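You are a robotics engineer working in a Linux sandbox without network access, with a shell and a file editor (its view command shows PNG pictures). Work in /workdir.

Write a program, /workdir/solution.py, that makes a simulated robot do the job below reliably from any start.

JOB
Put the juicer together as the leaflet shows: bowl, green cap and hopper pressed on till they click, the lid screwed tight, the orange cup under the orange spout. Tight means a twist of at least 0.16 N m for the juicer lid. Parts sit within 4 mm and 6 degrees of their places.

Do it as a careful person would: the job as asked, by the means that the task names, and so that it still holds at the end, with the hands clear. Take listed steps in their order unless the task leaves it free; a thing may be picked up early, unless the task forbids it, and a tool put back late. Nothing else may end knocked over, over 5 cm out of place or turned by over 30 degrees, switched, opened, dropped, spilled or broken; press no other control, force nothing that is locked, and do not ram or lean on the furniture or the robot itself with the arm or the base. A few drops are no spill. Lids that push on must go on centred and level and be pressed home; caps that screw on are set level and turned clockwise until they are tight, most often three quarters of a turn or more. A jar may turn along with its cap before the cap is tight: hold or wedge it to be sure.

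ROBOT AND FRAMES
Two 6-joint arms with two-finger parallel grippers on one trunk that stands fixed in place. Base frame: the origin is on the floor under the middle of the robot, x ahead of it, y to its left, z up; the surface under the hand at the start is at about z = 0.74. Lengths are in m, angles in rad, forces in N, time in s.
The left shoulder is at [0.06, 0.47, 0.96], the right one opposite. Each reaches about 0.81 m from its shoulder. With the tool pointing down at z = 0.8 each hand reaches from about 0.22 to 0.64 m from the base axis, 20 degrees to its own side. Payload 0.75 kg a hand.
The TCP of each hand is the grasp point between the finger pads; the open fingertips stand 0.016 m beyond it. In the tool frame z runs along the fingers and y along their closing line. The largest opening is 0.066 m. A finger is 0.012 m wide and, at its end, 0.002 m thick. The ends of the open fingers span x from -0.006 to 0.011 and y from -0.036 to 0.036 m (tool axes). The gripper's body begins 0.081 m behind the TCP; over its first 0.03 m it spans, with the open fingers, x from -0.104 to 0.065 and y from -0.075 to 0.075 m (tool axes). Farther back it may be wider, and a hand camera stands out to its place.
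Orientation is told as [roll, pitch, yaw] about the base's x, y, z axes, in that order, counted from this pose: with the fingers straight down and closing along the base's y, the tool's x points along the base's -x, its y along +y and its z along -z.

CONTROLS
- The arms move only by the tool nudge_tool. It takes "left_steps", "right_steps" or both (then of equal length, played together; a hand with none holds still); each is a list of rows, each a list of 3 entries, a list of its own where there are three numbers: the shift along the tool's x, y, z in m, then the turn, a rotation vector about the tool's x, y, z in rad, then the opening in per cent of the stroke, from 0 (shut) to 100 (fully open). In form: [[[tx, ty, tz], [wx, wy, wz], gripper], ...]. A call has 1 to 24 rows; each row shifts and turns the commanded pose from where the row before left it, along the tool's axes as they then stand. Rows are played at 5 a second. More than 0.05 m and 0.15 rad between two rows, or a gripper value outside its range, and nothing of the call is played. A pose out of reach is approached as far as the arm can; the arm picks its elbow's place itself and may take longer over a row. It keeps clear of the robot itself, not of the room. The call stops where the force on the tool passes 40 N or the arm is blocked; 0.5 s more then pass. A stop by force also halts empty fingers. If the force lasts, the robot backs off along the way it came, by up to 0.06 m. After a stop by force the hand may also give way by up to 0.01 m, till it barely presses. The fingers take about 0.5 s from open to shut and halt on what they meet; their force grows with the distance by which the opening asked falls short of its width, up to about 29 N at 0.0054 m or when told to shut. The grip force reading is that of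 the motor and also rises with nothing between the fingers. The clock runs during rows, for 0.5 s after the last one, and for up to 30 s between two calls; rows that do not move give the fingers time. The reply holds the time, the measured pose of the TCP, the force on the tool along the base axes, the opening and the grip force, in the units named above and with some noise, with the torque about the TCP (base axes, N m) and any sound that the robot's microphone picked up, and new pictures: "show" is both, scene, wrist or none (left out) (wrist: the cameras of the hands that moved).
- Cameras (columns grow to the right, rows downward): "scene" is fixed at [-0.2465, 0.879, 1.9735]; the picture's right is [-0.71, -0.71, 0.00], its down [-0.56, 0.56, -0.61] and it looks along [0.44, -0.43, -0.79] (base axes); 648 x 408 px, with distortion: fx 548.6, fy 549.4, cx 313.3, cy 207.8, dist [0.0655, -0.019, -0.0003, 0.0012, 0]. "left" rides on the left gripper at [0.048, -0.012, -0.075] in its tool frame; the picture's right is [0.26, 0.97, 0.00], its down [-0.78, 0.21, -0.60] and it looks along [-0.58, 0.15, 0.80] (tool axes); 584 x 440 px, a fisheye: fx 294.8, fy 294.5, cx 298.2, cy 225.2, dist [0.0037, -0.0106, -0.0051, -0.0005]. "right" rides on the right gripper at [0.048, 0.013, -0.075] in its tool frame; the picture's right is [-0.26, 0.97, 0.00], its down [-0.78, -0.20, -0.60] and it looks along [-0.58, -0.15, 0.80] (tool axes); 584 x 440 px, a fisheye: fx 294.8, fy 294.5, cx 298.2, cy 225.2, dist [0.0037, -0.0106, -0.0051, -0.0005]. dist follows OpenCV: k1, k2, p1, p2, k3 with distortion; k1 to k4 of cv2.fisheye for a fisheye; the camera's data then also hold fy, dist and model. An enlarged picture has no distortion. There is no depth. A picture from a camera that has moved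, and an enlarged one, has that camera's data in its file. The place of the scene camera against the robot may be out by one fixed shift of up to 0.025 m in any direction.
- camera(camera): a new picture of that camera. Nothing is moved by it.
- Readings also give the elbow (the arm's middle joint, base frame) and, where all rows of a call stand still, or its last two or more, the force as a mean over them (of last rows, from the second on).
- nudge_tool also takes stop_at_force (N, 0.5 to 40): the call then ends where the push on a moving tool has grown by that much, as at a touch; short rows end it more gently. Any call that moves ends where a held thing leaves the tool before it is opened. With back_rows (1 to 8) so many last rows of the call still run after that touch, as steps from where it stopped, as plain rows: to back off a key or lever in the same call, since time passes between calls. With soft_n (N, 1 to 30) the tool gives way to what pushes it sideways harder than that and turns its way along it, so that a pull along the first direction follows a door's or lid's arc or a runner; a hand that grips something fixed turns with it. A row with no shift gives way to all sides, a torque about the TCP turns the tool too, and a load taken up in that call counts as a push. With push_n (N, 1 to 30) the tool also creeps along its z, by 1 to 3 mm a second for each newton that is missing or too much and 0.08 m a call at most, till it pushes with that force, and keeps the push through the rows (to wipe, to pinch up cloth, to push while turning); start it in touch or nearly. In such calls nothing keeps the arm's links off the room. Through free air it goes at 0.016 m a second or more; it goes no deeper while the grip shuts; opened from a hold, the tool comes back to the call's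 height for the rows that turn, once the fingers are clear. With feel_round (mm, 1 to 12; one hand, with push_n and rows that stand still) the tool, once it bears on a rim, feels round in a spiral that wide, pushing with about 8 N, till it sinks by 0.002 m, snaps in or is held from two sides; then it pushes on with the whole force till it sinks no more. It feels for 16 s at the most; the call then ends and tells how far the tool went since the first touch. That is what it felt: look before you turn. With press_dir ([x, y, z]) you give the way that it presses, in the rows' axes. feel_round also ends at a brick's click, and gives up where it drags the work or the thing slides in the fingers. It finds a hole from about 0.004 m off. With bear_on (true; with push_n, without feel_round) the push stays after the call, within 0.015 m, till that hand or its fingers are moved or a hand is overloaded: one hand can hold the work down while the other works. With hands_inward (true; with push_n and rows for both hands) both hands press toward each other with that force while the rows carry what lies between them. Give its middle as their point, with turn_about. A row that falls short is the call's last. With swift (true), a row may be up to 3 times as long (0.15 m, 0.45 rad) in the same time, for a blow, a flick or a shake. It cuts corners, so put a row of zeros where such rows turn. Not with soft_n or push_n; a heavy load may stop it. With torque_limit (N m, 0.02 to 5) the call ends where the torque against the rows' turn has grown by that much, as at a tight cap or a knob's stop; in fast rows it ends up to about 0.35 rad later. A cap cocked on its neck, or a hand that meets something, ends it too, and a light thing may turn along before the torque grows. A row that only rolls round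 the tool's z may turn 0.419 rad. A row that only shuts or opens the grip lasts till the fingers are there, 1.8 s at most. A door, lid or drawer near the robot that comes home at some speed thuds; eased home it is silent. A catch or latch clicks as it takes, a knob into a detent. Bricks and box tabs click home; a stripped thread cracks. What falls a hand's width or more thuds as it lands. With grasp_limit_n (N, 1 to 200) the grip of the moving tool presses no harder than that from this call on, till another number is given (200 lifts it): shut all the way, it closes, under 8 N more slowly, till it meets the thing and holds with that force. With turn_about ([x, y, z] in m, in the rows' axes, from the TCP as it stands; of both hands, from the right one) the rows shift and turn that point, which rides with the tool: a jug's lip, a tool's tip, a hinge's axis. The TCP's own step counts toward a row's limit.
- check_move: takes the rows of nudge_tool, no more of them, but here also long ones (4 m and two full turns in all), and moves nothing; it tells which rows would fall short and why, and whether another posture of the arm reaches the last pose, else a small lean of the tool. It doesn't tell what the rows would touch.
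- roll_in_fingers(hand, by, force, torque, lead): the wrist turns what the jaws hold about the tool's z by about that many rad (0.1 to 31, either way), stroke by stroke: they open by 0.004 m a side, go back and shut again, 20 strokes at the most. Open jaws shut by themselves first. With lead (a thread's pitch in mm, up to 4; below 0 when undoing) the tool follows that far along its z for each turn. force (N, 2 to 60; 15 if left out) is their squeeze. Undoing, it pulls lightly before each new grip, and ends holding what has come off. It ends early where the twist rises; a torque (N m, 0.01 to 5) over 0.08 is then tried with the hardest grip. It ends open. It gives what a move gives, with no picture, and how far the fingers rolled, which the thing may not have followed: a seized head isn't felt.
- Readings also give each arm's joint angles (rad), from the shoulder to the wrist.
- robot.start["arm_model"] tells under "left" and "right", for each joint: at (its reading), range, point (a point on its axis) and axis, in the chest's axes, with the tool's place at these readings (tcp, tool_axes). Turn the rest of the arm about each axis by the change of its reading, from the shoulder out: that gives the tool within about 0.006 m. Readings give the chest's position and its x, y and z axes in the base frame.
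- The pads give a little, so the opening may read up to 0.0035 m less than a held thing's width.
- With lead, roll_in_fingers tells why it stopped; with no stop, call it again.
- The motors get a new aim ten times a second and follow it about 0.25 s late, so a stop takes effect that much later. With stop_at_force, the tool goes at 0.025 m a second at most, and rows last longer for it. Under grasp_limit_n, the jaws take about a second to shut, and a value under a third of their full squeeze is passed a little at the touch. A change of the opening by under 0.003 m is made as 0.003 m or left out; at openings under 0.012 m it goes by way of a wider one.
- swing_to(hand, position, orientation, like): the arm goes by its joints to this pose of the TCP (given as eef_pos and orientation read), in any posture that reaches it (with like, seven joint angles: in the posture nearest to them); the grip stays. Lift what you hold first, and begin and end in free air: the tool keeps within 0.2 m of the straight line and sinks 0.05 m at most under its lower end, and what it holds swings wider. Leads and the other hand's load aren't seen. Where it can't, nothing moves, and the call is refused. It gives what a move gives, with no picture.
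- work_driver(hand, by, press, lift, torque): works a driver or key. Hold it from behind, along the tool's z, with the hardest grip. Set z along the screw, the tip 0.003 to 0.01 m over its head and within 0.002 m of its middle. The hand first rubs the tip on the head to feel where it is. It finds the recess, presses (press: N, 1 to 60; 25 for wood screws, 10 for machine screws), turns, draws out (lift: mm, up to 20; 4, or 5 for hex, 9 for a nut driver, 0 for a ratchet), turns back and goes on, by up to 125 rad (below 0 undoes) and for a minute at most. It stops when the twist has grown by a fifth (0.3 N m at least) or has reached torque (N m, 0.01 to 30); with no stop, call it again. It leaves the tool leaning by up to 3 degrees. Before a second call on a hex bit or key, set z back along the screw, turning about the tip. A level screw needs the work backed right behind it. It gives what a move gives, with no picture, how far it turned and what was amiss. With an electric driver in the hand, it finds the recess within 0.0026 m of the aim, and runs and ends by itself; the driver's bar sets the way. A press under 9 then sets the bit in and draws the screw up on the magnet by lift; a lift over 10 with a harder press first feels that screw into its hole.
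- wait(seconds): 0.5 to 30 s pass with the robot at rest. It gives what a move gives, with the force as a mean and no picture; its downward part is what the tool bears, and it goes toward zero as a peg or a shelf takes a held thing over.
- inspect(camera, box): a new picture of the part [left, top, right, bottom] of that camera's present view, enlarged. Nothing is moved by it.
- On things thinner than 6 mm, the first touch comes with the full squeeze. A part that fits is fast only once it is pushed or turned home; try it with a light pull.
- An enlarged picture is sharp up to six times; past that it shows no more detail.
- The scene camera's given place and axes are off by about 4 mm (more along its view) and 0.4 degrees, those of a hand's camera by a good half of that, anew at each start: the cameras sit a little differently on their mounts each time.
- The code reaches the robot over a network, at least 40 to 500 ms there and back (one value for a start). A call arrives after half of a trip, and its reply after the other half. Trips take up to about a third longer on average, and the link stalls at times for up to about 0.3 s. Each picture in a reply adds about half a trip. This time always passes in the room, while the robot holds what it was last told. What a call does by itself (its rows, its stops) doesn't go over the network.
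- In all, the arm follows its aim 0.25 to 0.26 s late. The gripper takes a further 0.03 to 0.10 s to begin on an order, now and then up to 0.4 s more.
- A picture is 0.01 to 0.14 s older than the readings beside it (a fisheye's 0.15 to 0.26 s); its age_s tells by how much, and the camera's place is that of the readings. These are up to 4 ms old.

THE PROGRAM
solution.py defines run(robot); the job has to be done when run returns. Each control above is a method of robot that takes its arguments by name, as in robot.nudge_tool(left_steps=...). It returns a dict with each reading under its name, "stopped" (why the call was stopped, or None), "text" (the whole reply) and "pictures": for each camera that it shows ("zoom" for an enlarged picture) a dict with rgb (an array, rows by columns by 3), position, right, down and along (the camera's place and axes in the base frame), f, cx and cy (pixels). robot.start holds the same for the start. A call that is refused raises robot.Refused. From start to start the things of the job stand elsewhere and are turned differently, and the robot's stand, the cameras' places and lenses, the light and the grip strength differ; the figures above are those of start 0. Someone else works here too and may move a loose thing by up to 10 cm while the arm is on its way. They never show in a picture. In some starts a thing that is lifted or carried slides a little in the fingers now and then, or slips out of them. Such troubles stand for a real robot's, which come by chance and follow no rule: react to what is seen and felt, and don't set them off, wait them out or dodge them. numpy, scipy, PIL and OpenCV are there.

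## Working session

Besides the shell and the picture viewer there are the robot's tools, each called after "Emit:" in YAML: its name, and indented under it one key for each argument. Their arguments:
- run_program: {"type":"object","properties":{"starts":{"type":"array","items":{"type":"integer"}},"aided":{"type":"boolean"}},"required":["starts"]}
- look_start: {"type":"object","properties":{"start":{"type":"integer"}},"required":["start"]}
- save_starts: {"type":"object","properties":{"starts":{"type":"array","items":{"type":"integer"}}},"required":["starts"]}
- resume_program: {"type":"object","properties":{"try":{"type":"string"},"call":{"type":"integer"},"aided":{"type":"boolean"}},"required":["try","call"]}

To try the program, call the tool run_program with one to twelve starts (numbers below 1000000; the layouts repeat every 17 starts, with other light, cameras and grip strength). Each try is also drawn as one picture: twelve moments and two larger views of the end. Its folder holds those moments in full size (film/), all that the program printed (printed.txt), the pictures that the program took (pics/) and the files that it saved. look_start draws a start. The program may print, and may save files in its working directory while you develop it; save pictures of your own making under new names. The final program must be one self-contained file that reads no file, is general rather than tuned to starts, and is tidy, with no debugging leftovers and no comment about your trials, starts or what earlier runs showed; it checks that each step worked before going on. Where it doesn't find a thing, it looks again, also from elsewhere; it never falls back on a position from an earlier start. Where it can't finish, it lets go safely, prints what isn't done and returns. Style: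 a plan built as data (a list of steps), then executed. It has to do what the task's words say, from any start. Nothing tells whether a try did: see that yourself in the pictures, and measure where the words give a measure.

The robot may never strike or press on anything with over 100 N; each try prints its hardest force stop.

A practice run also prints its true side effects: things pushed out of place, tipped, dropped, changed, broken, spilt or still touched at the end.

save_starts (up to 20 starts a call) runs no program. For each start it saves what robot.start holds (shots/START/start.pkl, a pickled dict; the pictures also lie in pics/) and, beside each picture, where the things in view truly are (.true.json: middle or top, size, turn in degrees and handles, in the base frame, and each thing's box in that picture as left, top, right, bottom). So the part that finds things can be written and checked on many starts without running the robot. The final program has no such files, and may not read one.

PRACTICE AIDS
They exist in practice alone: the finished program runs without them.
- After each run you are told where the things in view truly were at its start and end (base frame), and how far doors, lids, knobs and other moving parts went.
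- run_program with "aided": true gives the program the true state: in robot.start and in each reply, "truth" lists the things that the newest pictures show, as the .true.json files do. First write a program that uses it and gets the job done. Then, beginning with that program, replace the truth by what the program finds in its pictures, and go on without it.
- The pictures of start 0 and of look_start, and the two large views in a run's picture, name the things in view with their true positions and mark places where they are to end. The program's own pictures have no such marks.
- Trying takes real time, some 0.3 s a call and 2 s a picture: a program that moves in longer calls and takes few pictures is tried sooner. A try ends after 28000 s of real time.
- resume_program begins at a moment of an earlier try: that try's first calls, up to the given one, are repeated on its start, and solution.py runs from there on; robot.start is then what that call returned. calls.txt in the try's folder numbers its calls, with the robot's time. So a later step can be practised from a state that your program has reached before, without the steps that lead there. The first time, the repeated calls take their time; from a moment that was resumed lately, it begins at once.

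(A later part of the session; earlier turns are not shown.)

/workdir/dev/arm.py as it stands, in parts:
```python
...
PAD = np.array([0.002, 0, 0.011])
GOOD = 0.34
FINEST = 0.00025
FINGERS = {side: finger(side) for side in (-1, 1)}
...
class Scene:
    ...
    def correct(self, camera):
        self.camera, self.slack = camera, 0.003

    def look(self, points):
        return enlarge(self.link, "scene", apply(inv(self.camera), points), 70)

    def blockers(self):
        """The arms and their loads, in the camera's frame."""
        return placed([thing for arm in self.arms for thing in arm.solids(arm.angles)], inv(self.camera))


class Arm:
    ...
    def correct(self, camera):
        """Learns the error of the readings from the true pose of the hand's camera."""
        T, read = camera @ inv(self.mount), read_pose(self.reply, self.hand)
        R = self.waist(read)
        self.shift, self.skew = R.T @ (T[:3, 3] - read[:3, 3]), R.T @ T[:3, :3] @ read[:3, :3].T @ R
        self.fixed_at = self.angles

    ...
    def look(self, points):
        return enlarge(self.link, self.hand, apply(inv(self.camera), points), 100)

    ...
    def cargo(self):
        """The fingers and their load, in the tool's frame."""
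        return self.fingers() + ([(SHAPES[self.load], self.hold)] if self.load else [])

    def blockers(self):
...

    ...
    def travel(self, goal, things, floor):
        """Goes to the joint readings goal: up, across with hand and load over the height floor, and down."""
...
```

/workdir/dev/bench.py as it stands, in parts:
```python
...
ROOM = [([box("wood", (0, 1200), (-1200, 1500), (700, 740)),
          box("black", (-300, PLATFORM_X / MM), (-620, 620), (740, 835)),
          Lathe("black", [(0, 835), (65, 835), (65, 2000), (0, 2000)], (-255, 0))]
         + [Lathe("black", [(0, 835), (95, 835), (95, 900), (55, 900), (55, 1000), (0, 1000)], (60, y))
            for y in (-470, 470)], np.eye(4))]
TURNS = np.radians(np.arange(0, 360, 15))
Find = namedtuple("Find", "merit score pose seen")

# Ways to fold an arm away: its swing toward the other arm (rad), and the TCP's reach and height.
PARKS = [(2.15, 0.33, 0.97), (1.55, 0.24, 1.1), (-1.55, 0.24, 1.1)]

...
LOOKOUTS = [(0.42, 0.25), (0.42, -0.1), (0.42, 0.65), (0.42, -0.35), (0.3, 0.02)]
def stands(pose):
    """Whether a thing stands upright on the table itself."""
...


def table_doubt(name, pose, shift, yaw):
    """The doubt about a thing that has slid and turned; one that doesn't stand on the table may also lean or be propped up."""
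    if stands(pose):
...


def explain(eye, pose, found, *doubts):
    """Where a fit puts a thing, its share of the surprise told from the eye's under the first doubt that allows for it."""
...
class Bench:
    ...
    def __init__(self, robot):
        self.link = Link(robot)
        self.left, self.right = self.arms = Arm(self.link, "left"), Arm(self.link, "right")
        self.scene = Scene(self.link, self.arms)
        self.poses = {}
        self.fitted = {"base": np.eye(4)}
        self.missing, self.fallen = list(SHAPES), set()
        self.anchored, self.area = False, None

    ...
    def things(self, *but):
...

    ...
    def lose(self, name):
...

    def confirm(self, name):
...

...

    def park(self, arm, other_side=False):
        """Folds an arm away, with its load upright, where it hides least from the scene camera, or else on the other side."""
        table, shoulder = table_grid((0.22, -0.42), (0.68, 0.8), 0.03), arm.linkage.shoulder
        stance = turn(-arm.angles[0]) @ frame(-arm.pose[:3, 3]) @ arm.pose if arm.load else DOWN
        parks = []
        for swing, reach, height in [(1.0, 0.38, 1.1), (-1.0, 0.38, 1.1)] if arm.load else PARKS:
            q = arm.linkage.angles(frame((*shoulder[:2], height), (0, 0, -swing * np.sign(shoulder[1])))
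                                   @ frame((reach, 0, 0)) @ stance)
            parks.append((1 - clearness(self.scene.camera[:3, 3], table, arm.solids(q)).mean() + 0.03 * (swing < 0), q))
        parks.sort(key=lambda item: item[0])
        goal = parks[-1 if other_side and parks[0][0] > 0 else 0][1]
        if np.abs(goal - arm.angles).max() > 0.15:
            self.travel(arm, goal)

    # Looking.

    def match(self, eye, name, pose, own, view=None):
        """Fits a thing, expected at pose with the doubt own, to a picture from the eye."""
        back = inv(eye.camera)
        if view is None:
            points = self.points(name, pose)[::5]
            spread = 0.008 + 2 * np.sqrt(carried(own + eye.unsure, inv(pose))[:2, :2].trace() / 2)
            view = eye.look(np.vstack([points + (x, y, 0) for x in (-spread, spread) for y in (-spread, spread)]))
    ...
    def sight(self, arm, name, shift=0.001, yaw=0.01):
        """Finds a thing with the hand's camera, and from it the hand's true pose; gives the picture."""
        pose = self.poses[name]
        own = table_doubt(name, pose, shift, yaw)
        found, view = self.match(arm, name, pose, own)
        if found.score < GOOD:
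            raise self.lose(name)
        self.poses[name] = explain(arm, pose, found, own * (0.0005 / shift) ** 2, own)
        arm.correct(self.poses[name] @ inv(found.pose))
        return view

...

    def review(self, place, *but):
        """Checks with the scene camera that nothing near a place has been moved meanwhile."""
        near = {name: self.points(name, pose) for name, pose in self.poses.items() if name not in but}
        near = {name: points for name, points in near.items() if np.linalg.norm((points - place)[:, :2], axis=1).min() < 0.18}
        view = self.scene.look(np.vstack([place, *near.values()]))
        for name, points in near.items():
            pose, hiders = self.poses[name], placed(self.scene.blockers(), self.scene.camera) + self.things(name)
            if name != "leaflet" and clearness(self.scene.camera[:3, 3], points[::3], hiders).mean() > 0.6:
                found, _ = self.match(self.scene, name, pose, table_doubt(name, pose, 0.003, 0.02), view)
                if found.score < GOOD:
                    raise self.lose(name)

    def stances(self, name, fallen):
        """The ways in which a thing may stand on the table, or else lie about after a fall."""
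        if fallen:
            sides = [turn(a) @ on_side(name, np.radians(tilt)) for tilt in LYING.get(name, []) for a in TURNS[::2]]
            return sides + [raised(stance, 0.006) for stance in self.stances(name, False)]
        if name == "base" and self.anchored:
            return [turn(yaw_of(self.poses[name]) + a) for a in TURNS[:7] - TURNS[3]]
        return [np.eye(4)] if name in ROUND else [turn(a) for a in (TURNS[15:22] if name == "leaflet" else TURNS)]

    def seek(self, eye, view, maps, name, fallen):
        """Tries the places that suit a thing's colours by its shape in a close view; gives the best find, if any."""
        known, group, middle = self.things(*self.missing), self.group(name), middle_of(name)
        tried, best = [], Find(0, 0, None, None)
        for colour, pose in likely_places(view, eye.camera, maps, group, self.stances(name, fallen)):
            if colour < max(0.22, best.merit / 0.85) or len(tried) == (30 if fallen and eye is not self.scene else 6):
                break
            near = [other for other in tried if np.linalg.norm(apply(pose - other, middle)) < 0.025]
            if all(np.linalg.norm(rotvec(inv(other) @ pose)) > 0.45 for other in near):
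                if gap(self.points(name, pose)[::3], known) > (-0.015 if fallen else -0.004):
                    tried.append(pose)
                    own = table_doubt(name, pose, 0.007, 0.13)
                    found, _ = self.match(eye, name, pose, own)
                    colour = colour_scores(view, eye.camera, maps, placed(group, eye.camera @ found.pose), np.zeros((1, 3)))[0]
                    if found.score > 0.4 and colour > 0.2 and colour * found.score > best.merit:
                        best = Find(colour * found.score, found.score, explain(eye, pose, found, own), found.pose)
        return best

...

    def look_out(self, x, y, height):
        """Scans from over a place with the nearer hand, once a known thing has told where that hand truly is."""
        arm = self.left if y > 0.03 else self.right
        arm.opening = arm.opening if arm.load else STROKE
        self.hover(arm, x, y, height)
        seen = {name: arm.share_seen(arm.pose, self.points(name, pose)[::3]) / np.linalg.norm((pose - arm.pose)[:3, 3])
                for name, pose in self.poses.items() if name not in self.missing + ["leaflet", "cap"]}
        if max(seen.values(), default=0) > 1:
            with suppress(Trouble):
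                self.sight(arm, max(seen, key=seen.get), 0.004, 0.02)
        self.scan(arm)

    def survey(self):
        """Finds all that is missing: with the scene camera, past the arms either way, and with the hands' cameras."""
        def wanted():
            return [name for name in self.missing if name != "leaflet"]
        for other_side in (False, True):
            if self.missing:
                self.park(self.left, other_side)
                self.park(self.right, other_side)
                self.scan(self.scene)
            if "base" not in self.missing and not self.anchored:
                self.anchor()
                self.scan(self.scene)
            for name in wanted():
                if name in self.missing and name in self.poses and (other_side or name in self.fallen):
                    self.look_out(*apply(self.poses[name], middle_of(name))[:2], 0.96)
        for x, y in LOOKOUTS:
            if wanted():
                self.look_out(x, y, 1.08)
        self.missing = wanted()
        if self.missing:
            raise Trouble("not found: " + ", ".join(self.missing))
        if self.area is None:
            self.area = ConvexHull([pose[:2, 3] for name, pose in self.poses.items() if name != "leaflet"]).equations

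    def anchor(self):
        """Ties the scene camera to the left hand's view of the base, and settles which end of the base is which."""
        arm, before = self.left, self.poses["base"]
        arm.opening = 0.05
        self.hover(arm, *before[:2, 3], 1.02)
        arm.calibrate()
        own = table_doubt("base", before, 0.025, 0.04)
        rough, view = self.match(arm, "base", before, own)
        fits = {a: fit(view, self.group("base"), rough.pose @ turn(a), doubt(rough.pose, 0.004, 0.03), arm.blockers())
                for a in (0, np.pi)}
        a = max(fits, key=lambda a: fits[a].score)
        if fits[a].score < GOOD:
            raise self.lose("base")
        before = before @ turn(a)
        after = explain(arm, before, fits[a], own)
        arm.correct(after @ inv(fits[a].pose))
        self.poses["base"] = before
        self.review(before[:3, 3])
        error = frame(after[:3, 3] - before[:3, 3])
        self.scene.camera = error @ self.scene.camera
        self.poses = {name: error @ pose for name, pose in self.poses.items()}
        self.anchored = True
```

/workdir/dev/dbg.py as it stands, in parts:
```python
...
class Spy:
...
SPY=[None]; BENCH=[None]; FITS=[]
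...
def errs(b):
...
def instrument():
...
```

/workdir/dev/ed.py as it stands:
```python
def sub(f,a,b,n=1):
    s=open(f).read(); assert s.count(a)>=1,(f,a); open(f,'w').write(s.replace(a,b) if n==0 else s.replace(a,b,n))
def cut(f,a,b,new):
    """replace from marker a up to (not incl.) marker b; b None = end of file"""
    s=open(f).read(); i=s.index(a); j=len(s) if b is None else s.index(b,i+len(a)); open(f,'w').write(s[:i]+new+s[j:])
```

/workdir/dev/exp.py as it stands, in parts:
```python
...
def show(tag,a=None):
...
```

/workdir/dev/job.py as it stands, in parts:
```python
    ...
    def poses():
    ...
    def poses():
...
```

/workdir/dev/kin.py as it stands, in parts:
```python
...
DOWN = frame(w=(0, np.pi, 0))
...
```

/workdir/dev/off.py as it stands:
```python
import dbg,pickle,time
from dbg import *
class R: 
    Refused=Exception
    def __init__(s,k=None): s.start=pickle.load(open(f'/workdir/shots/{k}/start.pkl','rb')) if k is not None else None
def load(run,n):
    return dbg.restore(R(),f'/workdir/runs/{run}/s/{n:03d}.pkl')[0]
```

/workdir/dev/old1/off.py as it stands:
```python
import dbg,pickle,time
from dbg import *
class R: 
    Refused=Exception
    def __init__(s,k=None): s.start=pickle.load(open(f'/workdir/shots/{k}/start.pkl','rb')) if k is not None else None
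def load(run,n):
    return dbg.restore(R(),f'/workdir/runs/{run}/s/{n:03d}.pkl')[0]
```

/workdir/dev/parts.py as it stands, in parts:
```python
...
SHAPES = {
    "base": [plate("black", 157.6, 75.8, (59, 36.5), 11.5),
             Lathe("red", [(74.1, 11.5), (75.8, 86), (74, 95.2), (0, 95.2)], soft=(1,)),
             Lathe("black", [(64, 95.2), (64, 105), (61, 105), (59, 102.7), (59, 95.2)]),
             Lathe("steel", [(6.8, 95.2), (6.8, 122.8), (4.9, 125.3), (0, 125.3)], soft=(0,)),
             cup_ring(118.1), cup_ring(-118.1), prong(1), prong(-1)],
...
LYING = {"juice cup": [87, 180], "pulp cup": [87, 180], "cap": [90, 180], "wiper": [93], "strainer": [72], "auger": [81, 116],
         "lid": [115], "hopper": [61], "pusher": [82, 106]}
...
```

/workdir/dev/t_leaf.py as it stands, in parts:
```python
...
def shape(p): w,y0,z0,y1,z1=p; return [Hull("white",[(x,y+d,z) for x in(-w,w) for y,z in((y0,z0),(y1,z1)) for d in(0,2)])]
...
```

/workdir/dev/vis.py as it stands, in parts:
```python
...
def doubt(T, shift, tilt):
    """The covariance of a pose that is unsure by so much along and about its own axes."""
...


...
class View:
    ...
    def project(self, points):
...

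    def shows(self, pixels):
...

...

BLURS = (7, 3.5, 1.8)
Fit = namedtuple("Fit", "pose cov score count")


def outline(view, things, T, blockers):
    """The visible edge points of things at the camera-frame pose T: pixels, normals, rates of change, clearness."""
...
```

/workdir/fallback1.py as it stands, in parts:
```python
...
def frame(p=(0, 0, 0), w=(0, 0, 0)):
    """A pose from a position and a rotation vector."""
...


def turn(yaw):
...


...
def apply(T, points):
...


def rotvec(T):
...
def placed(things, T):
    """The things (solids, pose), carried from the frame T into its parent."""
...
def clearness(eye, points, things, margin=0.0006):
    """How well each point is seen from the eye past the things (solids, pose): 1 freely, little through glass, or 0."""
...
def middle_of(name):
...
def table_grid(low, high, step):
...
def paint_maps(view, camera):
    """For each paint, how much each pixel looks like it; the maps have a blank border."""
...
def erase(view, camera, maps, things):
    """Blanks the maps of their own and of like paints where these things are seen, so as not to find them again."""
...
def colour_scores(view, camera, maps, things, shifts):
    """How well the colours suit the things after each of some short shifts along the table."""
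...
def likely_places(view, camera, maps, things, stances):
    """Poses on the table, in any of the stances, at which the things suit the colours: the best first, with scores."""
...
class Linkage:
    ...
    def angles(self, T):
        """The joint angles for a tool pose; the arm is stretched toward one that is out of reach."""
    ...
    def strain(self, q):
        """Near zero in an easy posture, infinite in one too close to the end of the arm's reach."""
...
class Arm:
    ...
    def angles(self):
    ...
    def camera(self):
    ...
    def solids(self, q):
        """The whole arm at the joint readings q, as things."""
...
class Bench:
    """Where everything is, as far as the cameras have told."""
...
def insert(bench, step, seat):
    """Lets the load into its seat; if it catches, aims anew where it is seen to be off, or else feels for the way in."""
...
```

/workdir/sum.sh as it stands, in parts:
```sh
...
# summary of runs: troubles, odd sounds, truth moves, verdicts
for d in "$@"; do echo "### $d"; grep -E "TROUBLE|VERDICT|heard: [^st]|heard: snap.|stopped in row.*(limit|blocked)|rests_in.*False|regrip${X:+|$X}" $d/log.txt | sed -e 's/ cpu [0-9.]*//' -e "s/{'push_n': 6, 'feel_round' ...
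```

```bash
cd /workdir; ls runs/039_start31/pics | sed -n 1,400p | grep -E "^0(6[3-9]|8[0-5]).*png" | tr '\n' ' '; python mm.py v/a.png 3 runs/039_start31/pics/065_zoom.png runs/039_start31/o/067_*.jpg runs/039_start31/o/079_*.jpg runs/039_start31/pics/083_zoom.png runs/039_start31/o/082_*.jpg runs/039_start31/o/095_*.jpg; cat mm.py
```

```text
063_zoom.png 064_zoom.png 066_zoom.png 067_zoom.png 068_zoom.png 069_zoom.png 080_zoom.png 081_zoom.png 082_zoom.png 083_zoom.png 085_zoom.png import sys, cv2, numpy as np
out=sys.argv[1]; n=int(sys.argv[2]); fs=sys.argv[3:]
ims=[cv2.imread(f) for f in fs]
h=max(i.shape[0] for i in ims); w=max(i.shape[1] for i in ims)
P=[]
for i,f in zip(ims,fs):
    c=np.zeros((h,w,3),np.uint8); c[:i.shape[0],:i.shape[1]]=i
    cv2.putText(c,f.split('/')[-1][:-4],(3,14),0,0.5,(0,255,255),1); P.append(c)
while len(P)%n: P.append(P[0]*0)
cv2.imwrite(out,np.vstack([np.hstack(P[k:k+n]) for k in range(0,len(P),n)]))[ WARN:0@0.005] global loadsave.cpp:275 findDecoder imread_('runs/039_start31/pics/065_zoom.png'): can't open/read file: check file path/integrity
Traceback (most recent call last):
  File "/workdir/mm.py", line 4, in <module>
    h=max(i.shape[0] for i in ims); w=max(i.shape[1] for i in ims)
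  File "/workdir/mm.py", line 4, in <genexpr>
    h=max(i.shape[0] for i in ims); w=max(i.shape[1] for i in ims)
          ^^^^^^^
AttributeError: 'NoneType' object has no attribute 'shape'
```

```bash
cd /workdir; python mm.py v/a.png 3 runs/039_start31/pics/064_zoom.png runs/039_start31/o/067_*.jpg runs/039_start31/o/079_*.jpg runs/039_start31/pics/082_zoom.png runs/039_start31/o/082_*.jpg runs/039_start31/o/095_*.jpg
```

```text
(no output)
```

View /workdir/v/a.png

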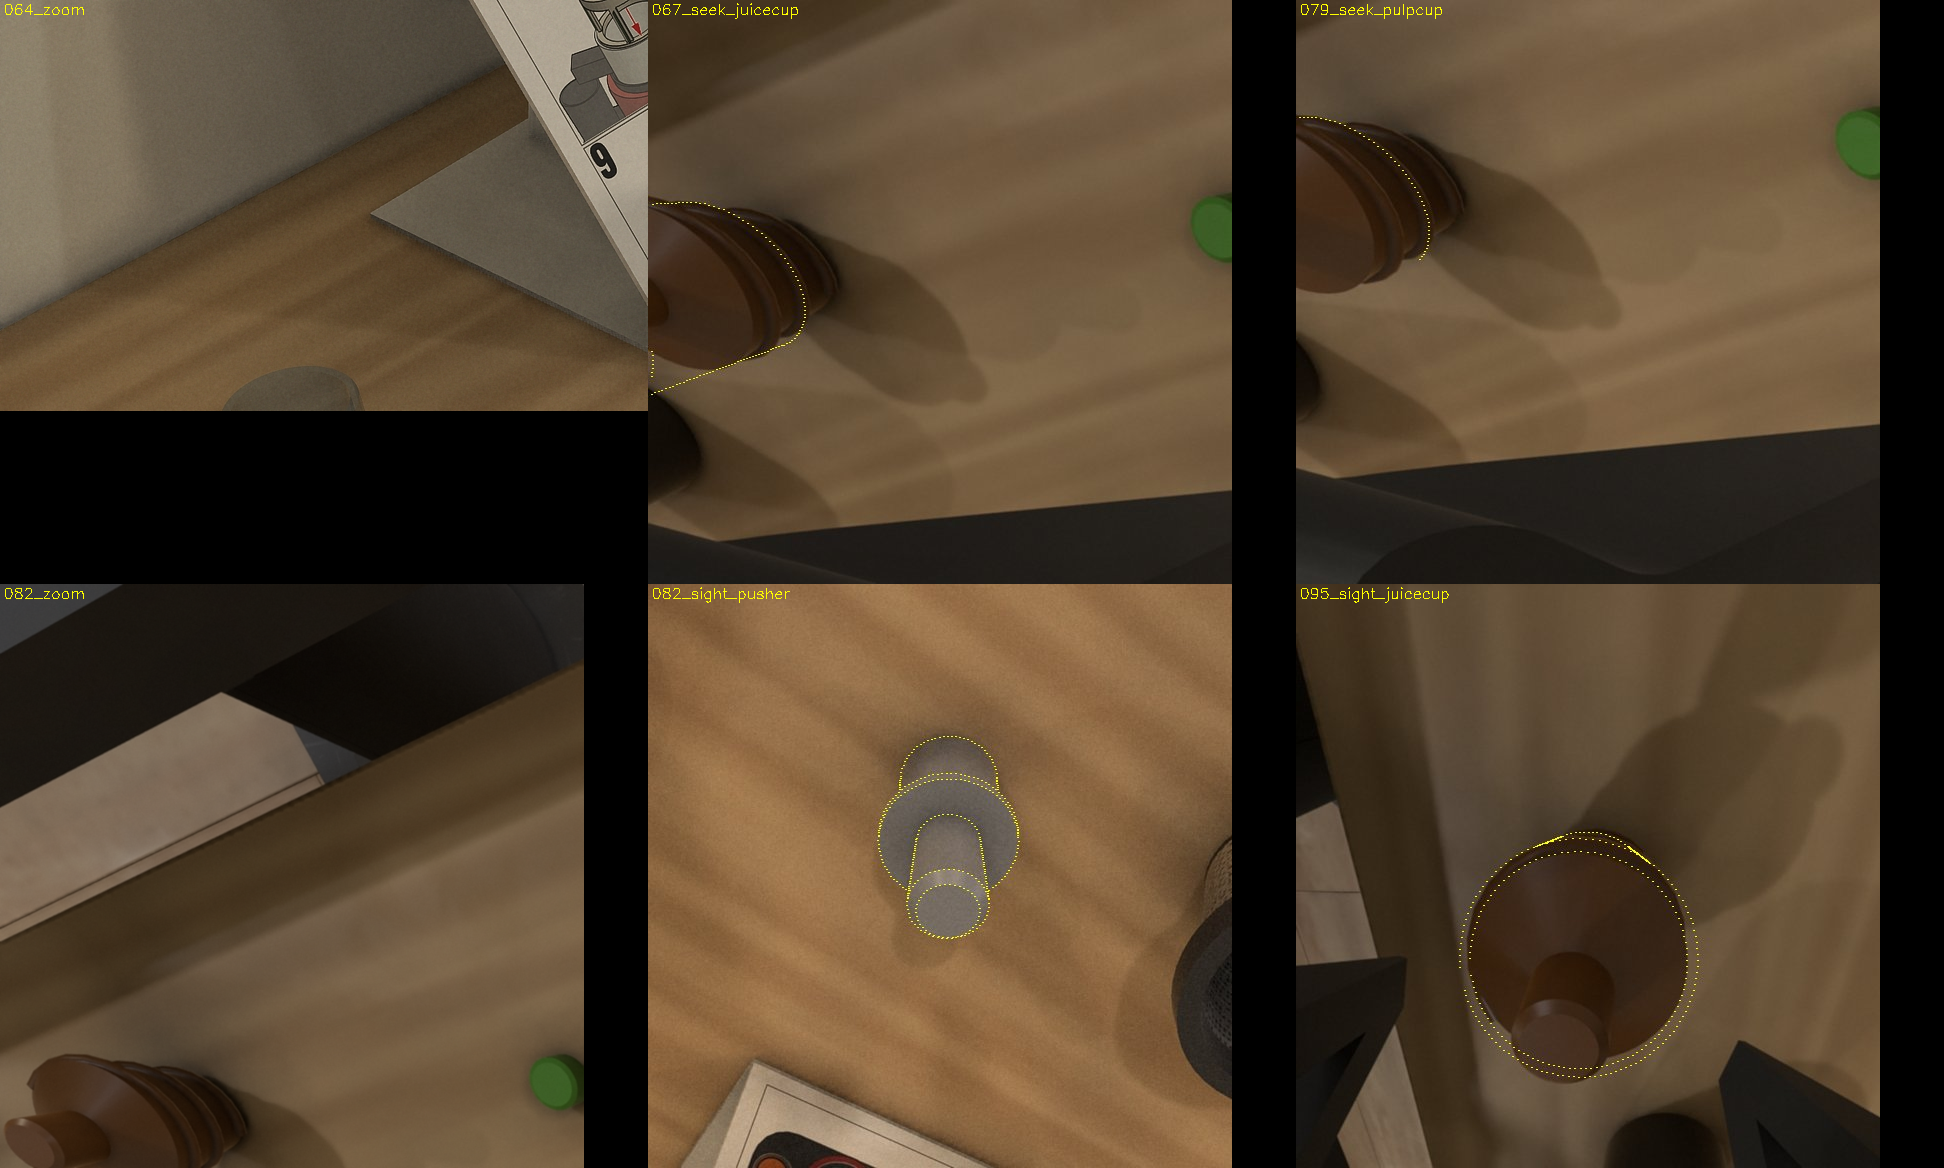

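```bash
cd /workdir; cat > mm.py <<'EOF'
import sys, cv2, numpy as np
out=sys.argv[1]; n=int(sys.argv[2]); fs=sys.argv[3:]
W=1300//n
ims=[cv2.imread(f) for f in fs]
ims=[cv2.resize(i,None,fx=min(1,W/max(i.shape[:2])),fy=min(1,W/max(i.shape[:2])),interpolation=cv2.INTER_AREA) for i in ims]
h=max(i.shape[0] for i in ims); w=max(i.shape[1] for i in ims)
P=[]
for i,f in zip(ims,fs):
    c=np.zeros((h,w,3),np.uint8); c[:i.shape[0],:i.shape[1]]=i
    cv2.putText(c,f.split('/')[-1][:-4],(3,14),0,0.5,(0,255,255),1); P.append(c)
while len(P)%n: P.append(P[0]*0)
cv2.imwrite(out,np.vstack([np.hstack(P[k:k+n]) for k in range(0,len(P),n)]))
EOF
python mm.py v/a.png 4 runs/034_start7/o/06[169]_sight*.jpg runs/035_start12/o/{099,105}_sight*.jpg runs/036_start14/o/086_sight*.jpg runs/036_start16/o/129_sight*.jpg runs/035_start9/o/267_sight*.jpg
```

```text
(no output)
```

View /workdir/v/a.png

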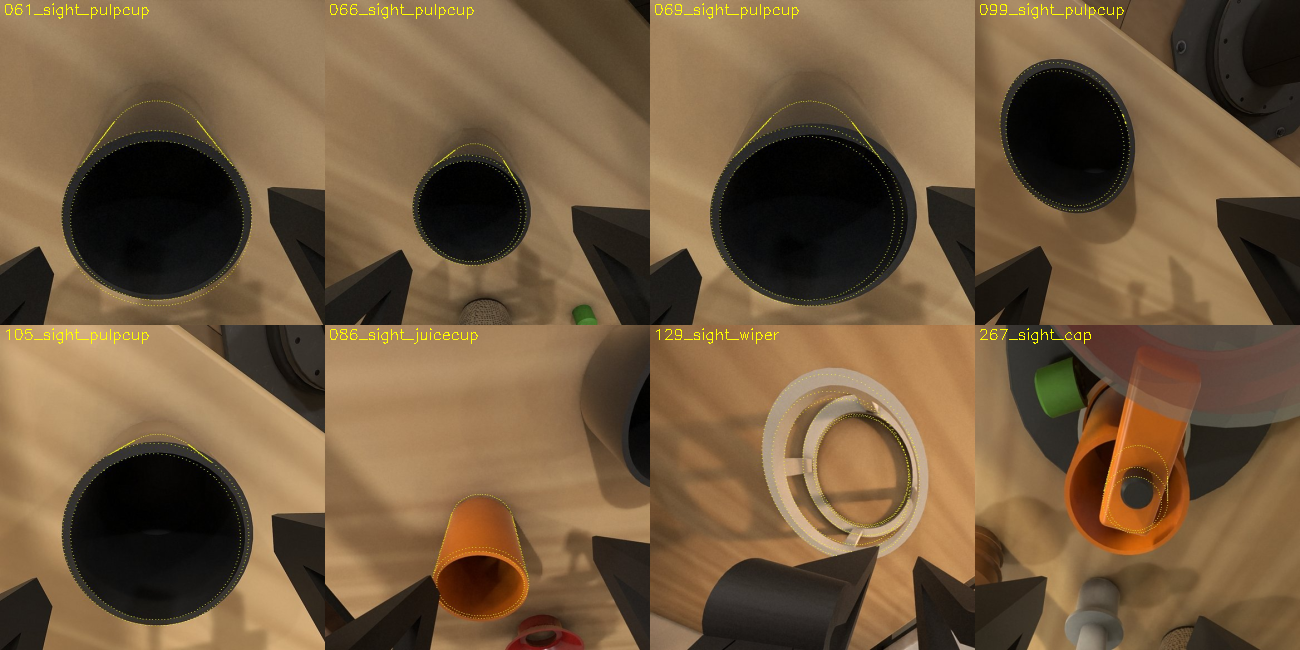

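```bash
cd /workdir/dev; cat > x3.py <<'EOF'
from off import *
for k in (0,3,5,9,14):
    b=Bench(R(k)); table=table_grid((0.24,-0.3),(0.64,0.8),0.02)+UP*0.04
    def hid(arm,swing,reach,height):
        s=arm.linkage.shoulder
        q=arm.linkage.angles(frame((*s[:2],height),(0,0,-swing*np.sign(s[1])))@frame((reach,0,0))@DOWN)
        return 1-clearness(b.scene.camera[:3,3],table,arm.solids(q)),arm.linkage.strain(q)
    P=PARKS+[(-1.55,0.45,1.05),(-1.55,0.52,1.0),(-2.1,0.5,1.05),(2.15,0.5,1.0),(-1.0,0.5,1.05)]
    H=[hid(b.left,*p) for p in P]; i=np.argmin([h[0].mean() for h in H[:3]])
    print(k,b.scene.camera[:3,3]*1000,' '.join(f'{h[0].mean():.2f}/{(h[0]*H[i][0]).mean():.2f}' for h in H),[round(h[1],1) for h in H])
    H=[hid(b.right,*p) for p in P]; print('   R',' '.join(f'{h[0].mean():.2f}' for h in H))
EOF
OMP_NUM_THREADS=1 python x3.py; ls /workdir/shots
```

```text
0 [-246.5  879.  1973.5] 0.07/0.07 0.27/0.07 0.31/0.07 0.14/0.00 0.06/0.00 0.00/0.00 0.00/0.00 0.23/0.00 [np.float64(0.0), np.float64(0.0), np.float64(0.0), np.float64(0.0), np.float64(0.0), np.float64(0.1), np.float64(0.0), np.float64(0.1)]
   R 0.00 0.00 0.00 0.00 0.00 0.00 0.00 0.00
3 [  52.3 1107.7 1598.8] 0.00/0.00 0.00/0.00 0.03/0.00 0.01/0.00 0.00/0.00 0.00/0.00 0.00/0.00 0.52/0.00 [np.float64(0.0), np.float64(0.0), np.float64(0.0), np.float64(0.0), np.float64(0.0), np.float64(0.1), np.float64(0.0), np.float64(0.1)]
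   R 0.00 0.00 0.00 0.00 0.00 0.00 0.00 0.00
5 [  62.8 1005.6 1543.5] 0.00/0.00 0.00/0.00 0.05/0.00 0.00/0.00 0.00/0.00 0.00/0.00 0.00/0.00 0.51/0.00 [np.float64(0.0), np.float64(0.0), np.float64(0.0), np.float64(0.0), np.float64(0.0), np.float64(0.1), np.float64(0.0), np.float64(0.1)]
   R 0.00 0.00 0.00 0.00 0.00 0.00 0.00 0.00
9 [-102.7  639.5 1739.6] 0.05/0.05 0.29/0.05 0.27/0.05 0.07/0.00 0.02/0.00 0.00/0.00 0.00/0.00 0.18/0.00 [np.float64(0.0), np.float64(0.0), np.float64(0.0), np.float64(0.0), np.float64(0.0), np.float64(0.1), np.float64(0.0), np.float64(0.1)]
   R 0.00 0.00 0.00 0.00 0.00 0.00 0.00 0.00
14 [-340.8 1223.  1597.6] 0.21/0.21 0.27/0.17 0.55/0.20 0.72/0.10 0.63/0.03 0.16/0.13 0.10/0.08 0.26/0.03 [np.float64(0.0), np.float64(0.0), np.float64(0.0), np.float64(0.0), np.float64(0.0), np.float64(0.1), np.float64(0.0), np.float64(0.1)]
   R 0.00 0.00 0.00 0.00 0.00 0.00 0.00 0.00
0
1
10
11
12
13
14
15
16
2
3
4
5
6
7
8
9
```

```bash
cd /workdir/dev; mkdir -p old3; cp {geo,parts,vis,find,kin,arm,bench,plan,job}.py old3/; cat > _a.py <<'EOF'
from ed import *
sub('bench.py','PARKS = [(2.15, 0.33, 0.97), (1.55, 0.24, 1.1), (-1.55, 0.24, 1.1)]','PARKS = [(2.15, 0.33, 0.97), (1.55, 0.24, 1.1), (-1.55, 0.24, 1.1), (-1.0, 0.5, 1.08)]')
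cut('bench.py','    def park(self','    # Looking.','''    def park(self, arm, otherwise=False):
        """Folds an arm away, its load upright, where it hides least from the scene camera, or else least of the same."""
        table, shoulder = table_grid((0.22, -0.42), (0.68, 0.8), 0.03), arm.linkage.shoulder
        stance = turn(-arm.angles[0]) @ frame(-arm.pose[:3, 3]) @ arm.pose if arm.load else DOWN
        parks = [arm.linkage.angles(frame((*shoulder[:2], height), (0, 0, -swing * np.sign(shoulder[1])))
                                    @ frame((reach, 0, 0)) @ stance)
                 for swing, reach, height in ([(1.0, 0.38, 1.1), (-1.0, 0.38, 1.1)] if arm.load else PARKS)]
        hidden = np.array([1 - clearness(self.scene.camera[:3, 3], table, arm.solids(q)) for q in parks])
        cost = hidden.mean(1) + 0.02 * np.arange(len(parks))
        goal = parks[np.argmin(cost + otherwise * hidden @ hidden[cost.argmin()])]
        if np.abs(goal - arm.angles).max() > 0.15:
            self.travel(arm, goal)

''')
sub('bench.py','''        self.missing, self.fallen = list(SHAPES), set()
''','''        self.missing, self.fallen, self.glimpsed = list(SHAPES), set(), []
''')
sub('bench.py','''        if found.score < GOOD:
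            raise self.lose(name)
        self.poses[name] = explain''','''        if found.score < (FAIR if name == "base" else GOOD):
            raise self.lose(name)
        self.poses[name] = explain''')
cut('bench.py','    def review(self','    def stances(','''    def share_shown(self, eye, view, name, pose):
        """How much of a thing at that pose a picture would show."""
        points = apply(inv(eye.camera), self.points(name, pose)[::3])
        hiders = eye.blockers() + placed(self.things(name, *self.missing), inv(eye.camera))
        return np.mean(view.shows(view.project(points)) * clearness(np.zeros(3), points, hiders))

    def review(self, place, *but):
        """Checks with the scene camera that nothing near a place has been moved meanwhile."""
        near = {name: self.points(name, pose) for name, pose in self.poses.items() if name not in but}
        near = {name: points for name, points in near.items() if np.linalg.norm((points - place)[:, :2], axis=1).min() < 0.18}
        view = self.scene.look(np.vstack([place, *near.values()]))
        for name in near:
            pose = self.poses[name]
            if name != "leaflet" and self.share_shown(self.scene, view, name, pose) > 0.6:
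                found, _ = self.match(self.scene, name, pose, table_doubt(name, pose, 0.003, 0.02), view)
                if found.score < FAIR:
                    raise self.lose(name)

''')
cut('bench.py','    def seek(self','    def look_out(','''    def overlaps(self, name, pose):
        """Whether a thing at that pose would be in one that is known to be there."""
        return gap(self.points(name, pose)[::3], self.things(*self.missing)) < (-0.004 if stands(pose) else -0.015)

    def seek(self, eye, view, maps, name, fallen):
        """Tries the places that suit a thing's colours by its shape in a close view; gives the best find, if any."""
        group, middle = self.group(name), middle_of(name)
        tried, best = [], Find(0, 0, 0, None, None)
        for colour, pose in likely_places(view, eye.camera, maps, group, self.stances(name, fallen)):
            if colour < max(0.22, best.merit / 0.85) or len(tried) == (30 if fallen and eye is not self.scene else 6):
                break
            near = [other for other in tried if np.linalg.norm(apply(pose - other, middle)) < 0.025]
            if any(np.linalg.norm(rotvec(inv(other) @ pose)) < 0.45 for other in near) or self.overlaps(name, pose):
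                continue
            if self.share_shown(eye, view, name, pose) > 0.25:
                tried.append(pose)
                own = table_doubt(name, pose, 0.007, 0.13)
                found, _ = self.match(eye, name, pose, own)
                colour = colour_scores(view, eye.camera, maps, placed(group, eye.camera @ found.pose), np.zeros((1, 3)))[0]
                share = self.share_shown(eye, view, name, eye.camera @ found.pose)
                merit = colour * found.score * min(share + 0.3, 1)
                if found.score > 0.4 and colour > 0.2 and merit > best.merit:
                    best = Find(merit, found.score, share, explain(eye, pose, found, own), found.pose)
        return best

    def note(self, eye, name, found):
        """Takes a find for true if it is good enough; else a hand has to look at it. Tells which."""
        self.poses[name] = found.pose
        if eye is self.scene:
            sure = found.score > CLEAR and stands(found.pose) and name not in self.fallen
        else:
            sure = found.score > GOOD
        if (sure and found.share > 0.6) or (eye is self.scene and name in ("base", "leaflet")):
            self.confirm(name)
            if eye is not self.scene or (name == "base" and not self.anchored):
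                eye.correct(found.pose @ inv(found.seen))
            return True
        self.glimpsed.append(name)
        if not stands(found.pose):
            self.fallen.add(name)
        return False

    def scan(self, eye):
        """Looks over the table for what is missing; doubtful finds wait till the clear ones have taken their places."""
        view = eye.look(np.vstack([table_grid(*WORK_AREA, 0.1) + UP * z for z in (0, 0.15)]))
        maps, doubtful = paint_maps(view, eye.camera), {}
        arms = [thing for arm in self.arms
                for thing in (placed(arm.cargo(), arm.pose) if arm is eye else arm.solids(arm.angles))]
        erase(view, eye.camera, maps, arms + [(ROOM[0][0][1:], np.eye(4))] + self.things(*self.missing))
        for name in [name for name in SHAPES if name in self.missing]:
            found = self.seek(eye, view, maps, name, False)
            if name in self.fallen or (found.score < 0.65 and name in LYING and self.area is not None):
                found = max(found, self.seek(eye, view, maps, name, True), key=lambda find: find.merit + 0.03 * (find is found))
            if found.score < CLEAR and name != "base":
                doubtful[name] = found
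            elif found.merit and self.note(eye, name, found):
                erase(view, eye.camera, maps, placed(self.group(name), found.pose))
        for name, found in sorted(doubtful.items(), key=lambda item: -item[1].merit):
            if found.merit and not self.overlaps(name, found.pose):
                self.note(eye, name, found)

''')
cut('bench.py','    def survey(self','        self.missing = wanted()','''    def look_closer(self):
        """Has a hand look at what was only glimpsed, and from lower down if that leaves it in doubt."""
        for height in (0.98, 0.92):
            names, self.glimpsed = dict.fromkeys(self.glimpsed), []
            for name in names:
                if name in self.missing and name != "leaflet":
                    self.look_out(*apply(self.poses[name], middle_of(name))[:2], height)

    def survey(self):
        """Finds all that is missing: with the scene camera, past the arms either way, and with the hands' cameras."""
        def wanted():
            return [name for name in self.missing if name != "leaflet"]
        lost = [name for name in self.missing if name in self.poses]
        for otherwise in (False, True):
            if self.missing:
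                self.park(self.left, otherwise)
                self.park(self.right, otherwise)
                self.scan(self.scene)
            if "base" not in self.missing and not self.anchored:
                self.anchor()
                self.scan(self.scene)
            self.glimpsed += [name for name in lost if otherwise != (name in self.fallen)]
            self.look_closer()
        for x, y in LOOKOUTS:
            if wanted():
                self.look_out(x, y, 1.08)
                self.look_closer()
''')
sub('bench.py','"merit score pose seen"','"merit score share pose seen"')
sub('bench.py','if fits[a].score < GOOD','if fits[a].score < FAIR')
sub('arm.py','GOOD = 0.34\n','')
sub('arm.py','GOOD','FAIR',0)
sub('job.py','GOOD','FAIR',0)
sub('vis.py','BLURS = (7, 3.5, 1.8)\nFit =','BLURS = (7, 3.5, 1.8)\n\n# A fit\'s score is the share of its outline that lies on edges of the picture.\nFAIR, GOOD, CLEAR = 0.34, 0.46, 0.6\nFit =')
EOF
python _a.py; grep -n "GOOD\|FAIR" *.py | grep -v "^_a\|^old" | cut -c1-150
```

```text
arm.py:214:        if best.score >= FAIR:
arm.py:216:        return best.score >= FAIR
bench.py:132:        if found.score < (FAIR if name == "base" else GOOD):
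bench.py:165:                if found.score < FAIR:
bench.py:208:            sure = found.score > GOOD
bench.py:294:        if fits[a].score < FAIR:
job.py:237:    return arm.camera @ best.pose if best.score >= FAIR else None
vis.py:91:FAIR, GOOD, CLEAR = 0.34, 0.46, 0.6
```

```bash
cd /workdir/dev; cat >> dbg.py <<'EOF'
def survey_only(robot):
    instrument(); SPY[0]=Spy(robot); b=BENCH[0]=Bench(SPY[0])
    try: b.survey()
    except Trouble as e: print(e)
    print('t',SPY[0].t,errs(b))
EOF
cat > ../solution.py <<'EOF'
import sys; sys.path.insert(0,'/workdir/dev')
import dbg
def run(robot): dbg.survey_only(robot)
EOF
```

```text
(no output)
```

Emit:
run_program:
  starts: [31,48,32]
  aided: true

```text
start 31: the program ran to its end; ended at 115 s after 86 calls; force stops 0; side effects: none; picture: runs/040_start31/film.png
truly, at the start (base frame, m): juicer base middle [0.43, 0.301, 0.802], turned 14.0 degrees; juice cup middle [0.393, -0.265, 0.779], turned 136.0 degrees; pulp cup middle [0.312, -0.165, 0.779], turned -69.0 degrees; wiper frame middle [0.408, 0.757, 0.775], turned -172.0 degrees; juicer strainer middle [0.472, 0.093, 0.782], turned 132.0 degrees; juicer auger middle [0.279, -0.047, 0.787], turned -25.0 degrees; food pusher middle [0.511, -0.036, 0.786], turned -96.0 degrees; juicer bowl middle [0.305, 0.552, 0.77], turned -98.0 degrees; drip stop cap middle [0.321, 0.134, 0.751], turned 157.0 degrees; juicer lid middle [0.624, 0.569, 0.792], turned -86.0 degrees; juicer hopper middle [0.543, -0.218, 0.758], turned 78.0 degrees
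truly, at the end (base frame, m): juicer base middle [0.43, 0.301, 0.802], turned 14.0 degrees; juice cup middle [0.393, -0.265, 0.779], turned 136.0 degrees; pulp cup middle [0.312, -0.165, 0.779], turned -69.0 degrees; wiper frame middle [0.408, 0.757, 0.775], turned -172.0 degrees; juicer strainer middle [0.472, 0.093, 0.782], turned 132.0 degrees; juicer auger middle [0.279, -0.047, 0.787], turned -25.0 degrees; food pusher middle [0.511, -0.036, 0.786], turned -96.0 degrees; juicer bowl middle [0.305, 0.552, 0.77], turned -98.0 degrees; drip stop cap middle [0.321, 0.134, 0.751], turned 157.0 degrees; juicer lid middle [0.624, 0.569, 0.792], turned -86.0 degrees; juicer hopper middle [0.543, -0.218, 0.758], turned 78.0 degrees
t 112.3 base [-1, 0] -0d bowl [2, -1] -0d lid [1, -1] wipe [-1, 0] stra [1, -2] hopp [2, -3] cap [-2, 0] push [0, -3] leaf [-5, 2] 1d juic [1, 2] pulp [3, 3] auge [2, 3]

start 48: the program ran to its end; ended at 47 s after 40 calls; force stops 0; side effects: none; picture: runs/040_start48/film.png
truly, at the start (base frame, m): juicer base middle [0.43, 0.301, 0.802], turned 14.0 degrees; juice cup middle [0.393, -0.265, 0.779], turned 136.0 degrees; pulp cup middle [0.312, -0.165, 0.779], turned -69.0 degrees; wiper frame middle [0.408, 0.757, 0.775], turned -172.0 degrees; juicer strainer middle [0.472, 0.093, 0.782], turned 132.0 degrees; juicer auger middle [0.279, -0.047, 0.787], turned -25.0 degrees; food pusher middle [0.511, -0.036, 0.786], turned -96.0 degrees; juicer bowl middle [0.305, 0.552, 0.77], turned -98.0 degrees; drip stop cap middle [0.321, 0.134, 0.751], turned 157.0 degrees; juicer lid middle [0.624, 0.569, 0.792], turned -86.0 degrees; juicer hopper middle [0.543, -0.218, 0.758], turned 78.0 degrees
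truly, at the end (base frame, m): juicer base middle [0.43, 0.301, 0.802], turned 14.0 degrees; juice cup middle [0.393, -0.265, 0.779], turned 136.0 degrees; pulp cup middle [0.312, -0.165, 0.779], turned -69.0 degrees; wiper frame middle [0.408, 0.757, 0.775], turned -172.0 degrees; juicer strainer middle [0.472, 0.093, 0.782], turned 132.0 degrees; juicer auger middle [0.279, -0.047, 0.787], turned -25.0 degrees; food pusher middle [0.511, -0.036, 0.786], turned -96.0 degrees; juicer bowl middle [0.305, 0.552, 0.77], turned -98.0 degrees; drip stop cap middle [0.321, 0.134, 0.751], turned 157.0 degrees; juicer lid middle [0.624, 0.569, 0.792], turned -86.0 degrees; juicer hopper middle [0.543, -0.218, 0.758], turned 78.0 degrees
t 45.5 base [1, -1] -0d bowl [3, -1] -0d lid [0, 1] wipe [-1, 1] stra [4, -3] hopp [5, -4] juic [6, -5] cap [2, -2] push [3, -3] pulp [5, -7] leaf [0, 3] 1d auge [9, -6]

start 32: the program ran to its end; ended at 42 s after 35 calls; force stops 0; side effects: none; picture: runs/040_start32/film.png
truly, at the start (base frame, m): juicer base middle [0.348, 0.106, 0.802], turned 2.0 degrees; juice cup middle [0.43, -0.099, 0.779], turned 155.0 degrees; pulp cup middle [0.265, -0.261, 0.779], turned -49.0 degrees; wiper frame middle [0.529, 0.566, 0.775], turned -33.0 degrees; juicer strainer middle [0.616, -0.155, 0.782], turned -22.0 degrees; juicer auger middle [0.328, -0.052, 0.787], turned 178.0 degrees; food pusher middle [0.42, -0.215, 0.786], turned 121.0 degrees; juicer bowl middle [0.276, 0.425, 0.77], turned -105.0 degrees; drip stop cap middle [0.338, -0.155, 0.751], turned -127.0 degrees; juicer lid middle [0.494, 0.352, 0.792], turned 151.0 degrees; juicer hopper middle [0.509, -0.339, 0.758], turned 164.0 degrees; juicer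 leaflet middle [0.704, 0.139, 0.873], turned -90.0 degrees
truly, at the end (base frame, m): juicer base middle [0.348, 0.106, 0.802], turned 2.0 degrees; juice cup middle [0.43, -0.099, 0.779], turned 155.0 degrees; pulp cup middle [0.265, -0.261, 0.779], turned -49.0 degrees; wiper frame middle [0.529, 0.566, 0.775], turned -33.0 degrees; juicer strainer middle [0.616, -0.155, 0.782], turned -22.0 degrees; juicer auger middle [0.328, -0.052, 0.787], turned 178.0 degrees; food pusher middle [0.42, -0.215, 0.786], turned 121.0 degrees; juicer bowl middle [0.276, 0.425, 0.77], turned -105.0 degrees; drip stop cap middle [0.338, -0.155, 0.751], turned -127.0 degrees; juicer lid middle [0.494, 0.352, 0.792], turned 151.0 degrees; juicer hopper middle [0.509, -0.339, 0.758], turned 164.0 degrees
truly, parts that move: white bake box lid flap turns from 90 (shut) to 0 (open) degrees: 0 at the start, 0 to 0 on the way, 0 at the end; white bake box lid turns from 90 (shut) to 0 (open) degrees: 0 at the start, 0 to 0 on the way, 0 at the end; white bake box left lid wing turns from 90 (shut) to 0 (open) degrees: 0 at the start, 0 to 0 on the way, 0 at the end; white bake box right lid wing turns from 90 (shut) to 0 (open) degrees: 0 at the start, 0 to 0 on the way, 0 at the end; white bake box back wall turns from 90 (shut) to 0 (open) degrees: -0 at the start, -0 to -0 on the way, -0 at the end
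t 40.5 base [-4, -2] 0d bowl [-1, 1] -0d lid [-1, -1] wipe [-1, -3] stra [-3, -3] hopp [-7, -3] juic [-6, -2] cap [-9, -3] push [-6, -2] pulp [-7, 0] leaf [-4, -5] 0d auge [-3, 2]
```

```bash
cd /workdir/runs; for d in 034_start{4,5,7} 035_* 036_* 037_*; do echo "# $d"; awk '/^== cap/{p=1} /^== wiper/{p=0} p' $d/log.txt | grep -E "offer|lower|rests_in|snap|pick |press|TROUBLE" | sed -e 's/ cpu [0-9.]*//' -e 's/REL cap//' -e 's/ t=[0-9.]*//' | cut -c1-130 | head -9; done
```

```text
# 034_start4
  pick [135] w 0.0206 f 5.7
  lower [140] {} F [-1.3 -0.3  8.1] w 0.0206
  pick [154] w 0.0203 f 8.0
  offer [168]  est [-0.4  0.3 11.8] true [-1.8  3.  14. ] tilt 5
  lower [169] {} F [0.4 1.6 6.6] w 0.021
  rests_in [170] False 3.0  est [-0.7  2.8  9.1] true [-0.8  3.   8. ] tilt 3
  lower [178] {} F [-0.7  0.6  6.4] w 0.0213
  rests_in [179] False 2.4  est [ 4.2 -3.2  9.1] true [ 4.2 -3.   8. ] tilt 2
  lower [186] {} F [-2.4  1.4  5.9] w 0.0213
# 034_start5
# 034_start7
  pick [163] w 0.0202 f 8.0
  offer [176]  est [-0.3  0.4 11.9] true [-2.  3. 14.] tilt 4
  lower [177] {} F [ 2.5 -3.   5.3] w 0.0211
  rests_in [178] False 3.2  est [-1.3  1.9  9.4] true [-1.  2.  8.] tilt 3
  lower [186] {} F [-1.  -0.8  6.4] w 0.0211
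  rests_in [187] False 3.6  est [ 1.3 -1.3  7.9] true [ 2. -2.  7.] tilt 4
  lower [188] {'feel_round': 4} F [0.  0.6 5. ] w 0.0211
  rests_in [189] False 8.3  est [-0.7 -0.3  1.3] true [ 1. -1.  0.] tilt 8
!! TROUBLE cap nudge_tool was refused: row 1 steps farther than a row can; nothing moved
# 035_start10
  pick [178] w 0.0208 f 7.8
  lower [183] {} F [-3.5 -5.7  9.3] w 0.0208
  pick [199] w 0.021 f 5.4
  offer [212]  est [-0.2  0.8 13.4] true [ 0.2  2.2 14. ] tilt 2
  lower [213] {} F [ 2.5 -2.7  6.4] w 0.0215
  rests_in [214] False 7.4  est [ 0.2 -0.9  2.4] true [1.2 1.2 0. ] tilt 7
  lower [215] {'feel_round': 4} F [ 3.3 -2.7  1. ] w 0.0215
  rests_in [216] True 0.5  est [ 0.1 -0.3  1.8] true [0.2 0.2 2. ] tilt 0
  rests_in [225] True 0.6  est [ 0.7 -0.3  1.1] true [1.2 0.2 2. ] tilt 0
# 035_start11
  pick [159] w 0.021 f 6.2
  offer [173]  est [-0.  -0.2 12.7] true [ 0.3 -3.4 13. ] tilt 1
  lower [174] {} F [-2.3  0.2  6.7] w 0.0216
  rests_in [175] False 7.5  est [-0.5 -1.6  8.3] true [-0.7 -3.4  6. ] tilt 7
  lower [176] {'feel_round': 4} F [ 1.7 -1.   3.4] w 0.0216
  rests_in [177] False 7.3  est [0.1 0.7 2.9] true [ 0.3 -1.4  0. ] tilt 7
  lower [187] {} F [-2.   0.1 10.1] w 0.0216
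  rests_in [188] True 0.5  est [0.5 0.  2.2] true [ 1.3 -0.4  1. ] tilt 1
   [193] {'push_n': 20} heard: snap
# 035_start12
  pick [206] w 0.0208 f 7.5
  offer [222]  est [-2.  -0.2 13.2] true [-0.9 -0.4 13. ] tilt 2
  lower [223] {} F [ 1.7  1.4 10.7] w 0.0215
  rests_in [224] True 2.4  est [-0.1 -0.7  1.1] true [1.1 0.6 0. ] tilt 2
   [228] {'push_n': 16} heard: snap
# 035_start5
  pick [153] w 0.0209 f 7.6
  offer [166]  est [-1.   0.1 11.4] true [-1.8  1.9 13. ] tilt 3
  lower [167] {} F [ 3.  -1.8  5.8] w 0.0217
  rests_in [168] True 5.0  est [-0.6  0.   2.3] true [-0.8  0.9  1. ] tilt 5
   [173] {'push_n': 20} heard: snap
# 035_start9
  pick [173] w 0.0205 f 8.1
  offer [186]  est [-0.2  1.  12.1] true [-1.6  2.9 13. ] tilt 2
  lower [187] {} F [ 1.7 -1.3  7.6] w 0.0214
  rests_in [189] False 14.6  est [-0.5  3.2  7.2] true [-2.6  3.9  2. ] tilt 17
  lower [196] {} F [-6.5  7.   4.7] w 0.0214
  rests_in [197] False 12.3  est [3.3 4.3 8.8] true [-3.6  3.9 -2. ] tilt 28
  lower [201] {} F [-0.1 -0.8 15.3] w 0.0208
  rests_in [202] False 8.6  est [-26.7  13.8  18.4] true [-20.2  16.   -3. ] tilt 41
  lower [205] {} F [  9.6 -19.1   5.6] w 0.0205
# 036_start13
# 036_start14
# 036_start15
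# 036_start16
# 037_start15
# 037_start16
  pick [231] w 0.021 f 6.0
!! TROUBLE cap STAGED drop of cap at row 5 from 0.18
!! TROUBLE cap no arm can bring the cap to its place
  pick [308] w 0.0205 f 6.6
  lower [314] {} F [-0.8 -0.6  9.6] w 0.0206
  pick [328] w 0.0206 f 6.5
  offer [344]  est [-0.3  1.1 11.6] true [ 0.4  0.8 12. ] tilt 0
  lower [345] {} F [-5.1  0.5  9.3] w 0.0211
  rests_in [346] True 0.5  est [-0.2 -1.5  3.7] true [ 1.4 -0.2  4. ] tilt 0
```

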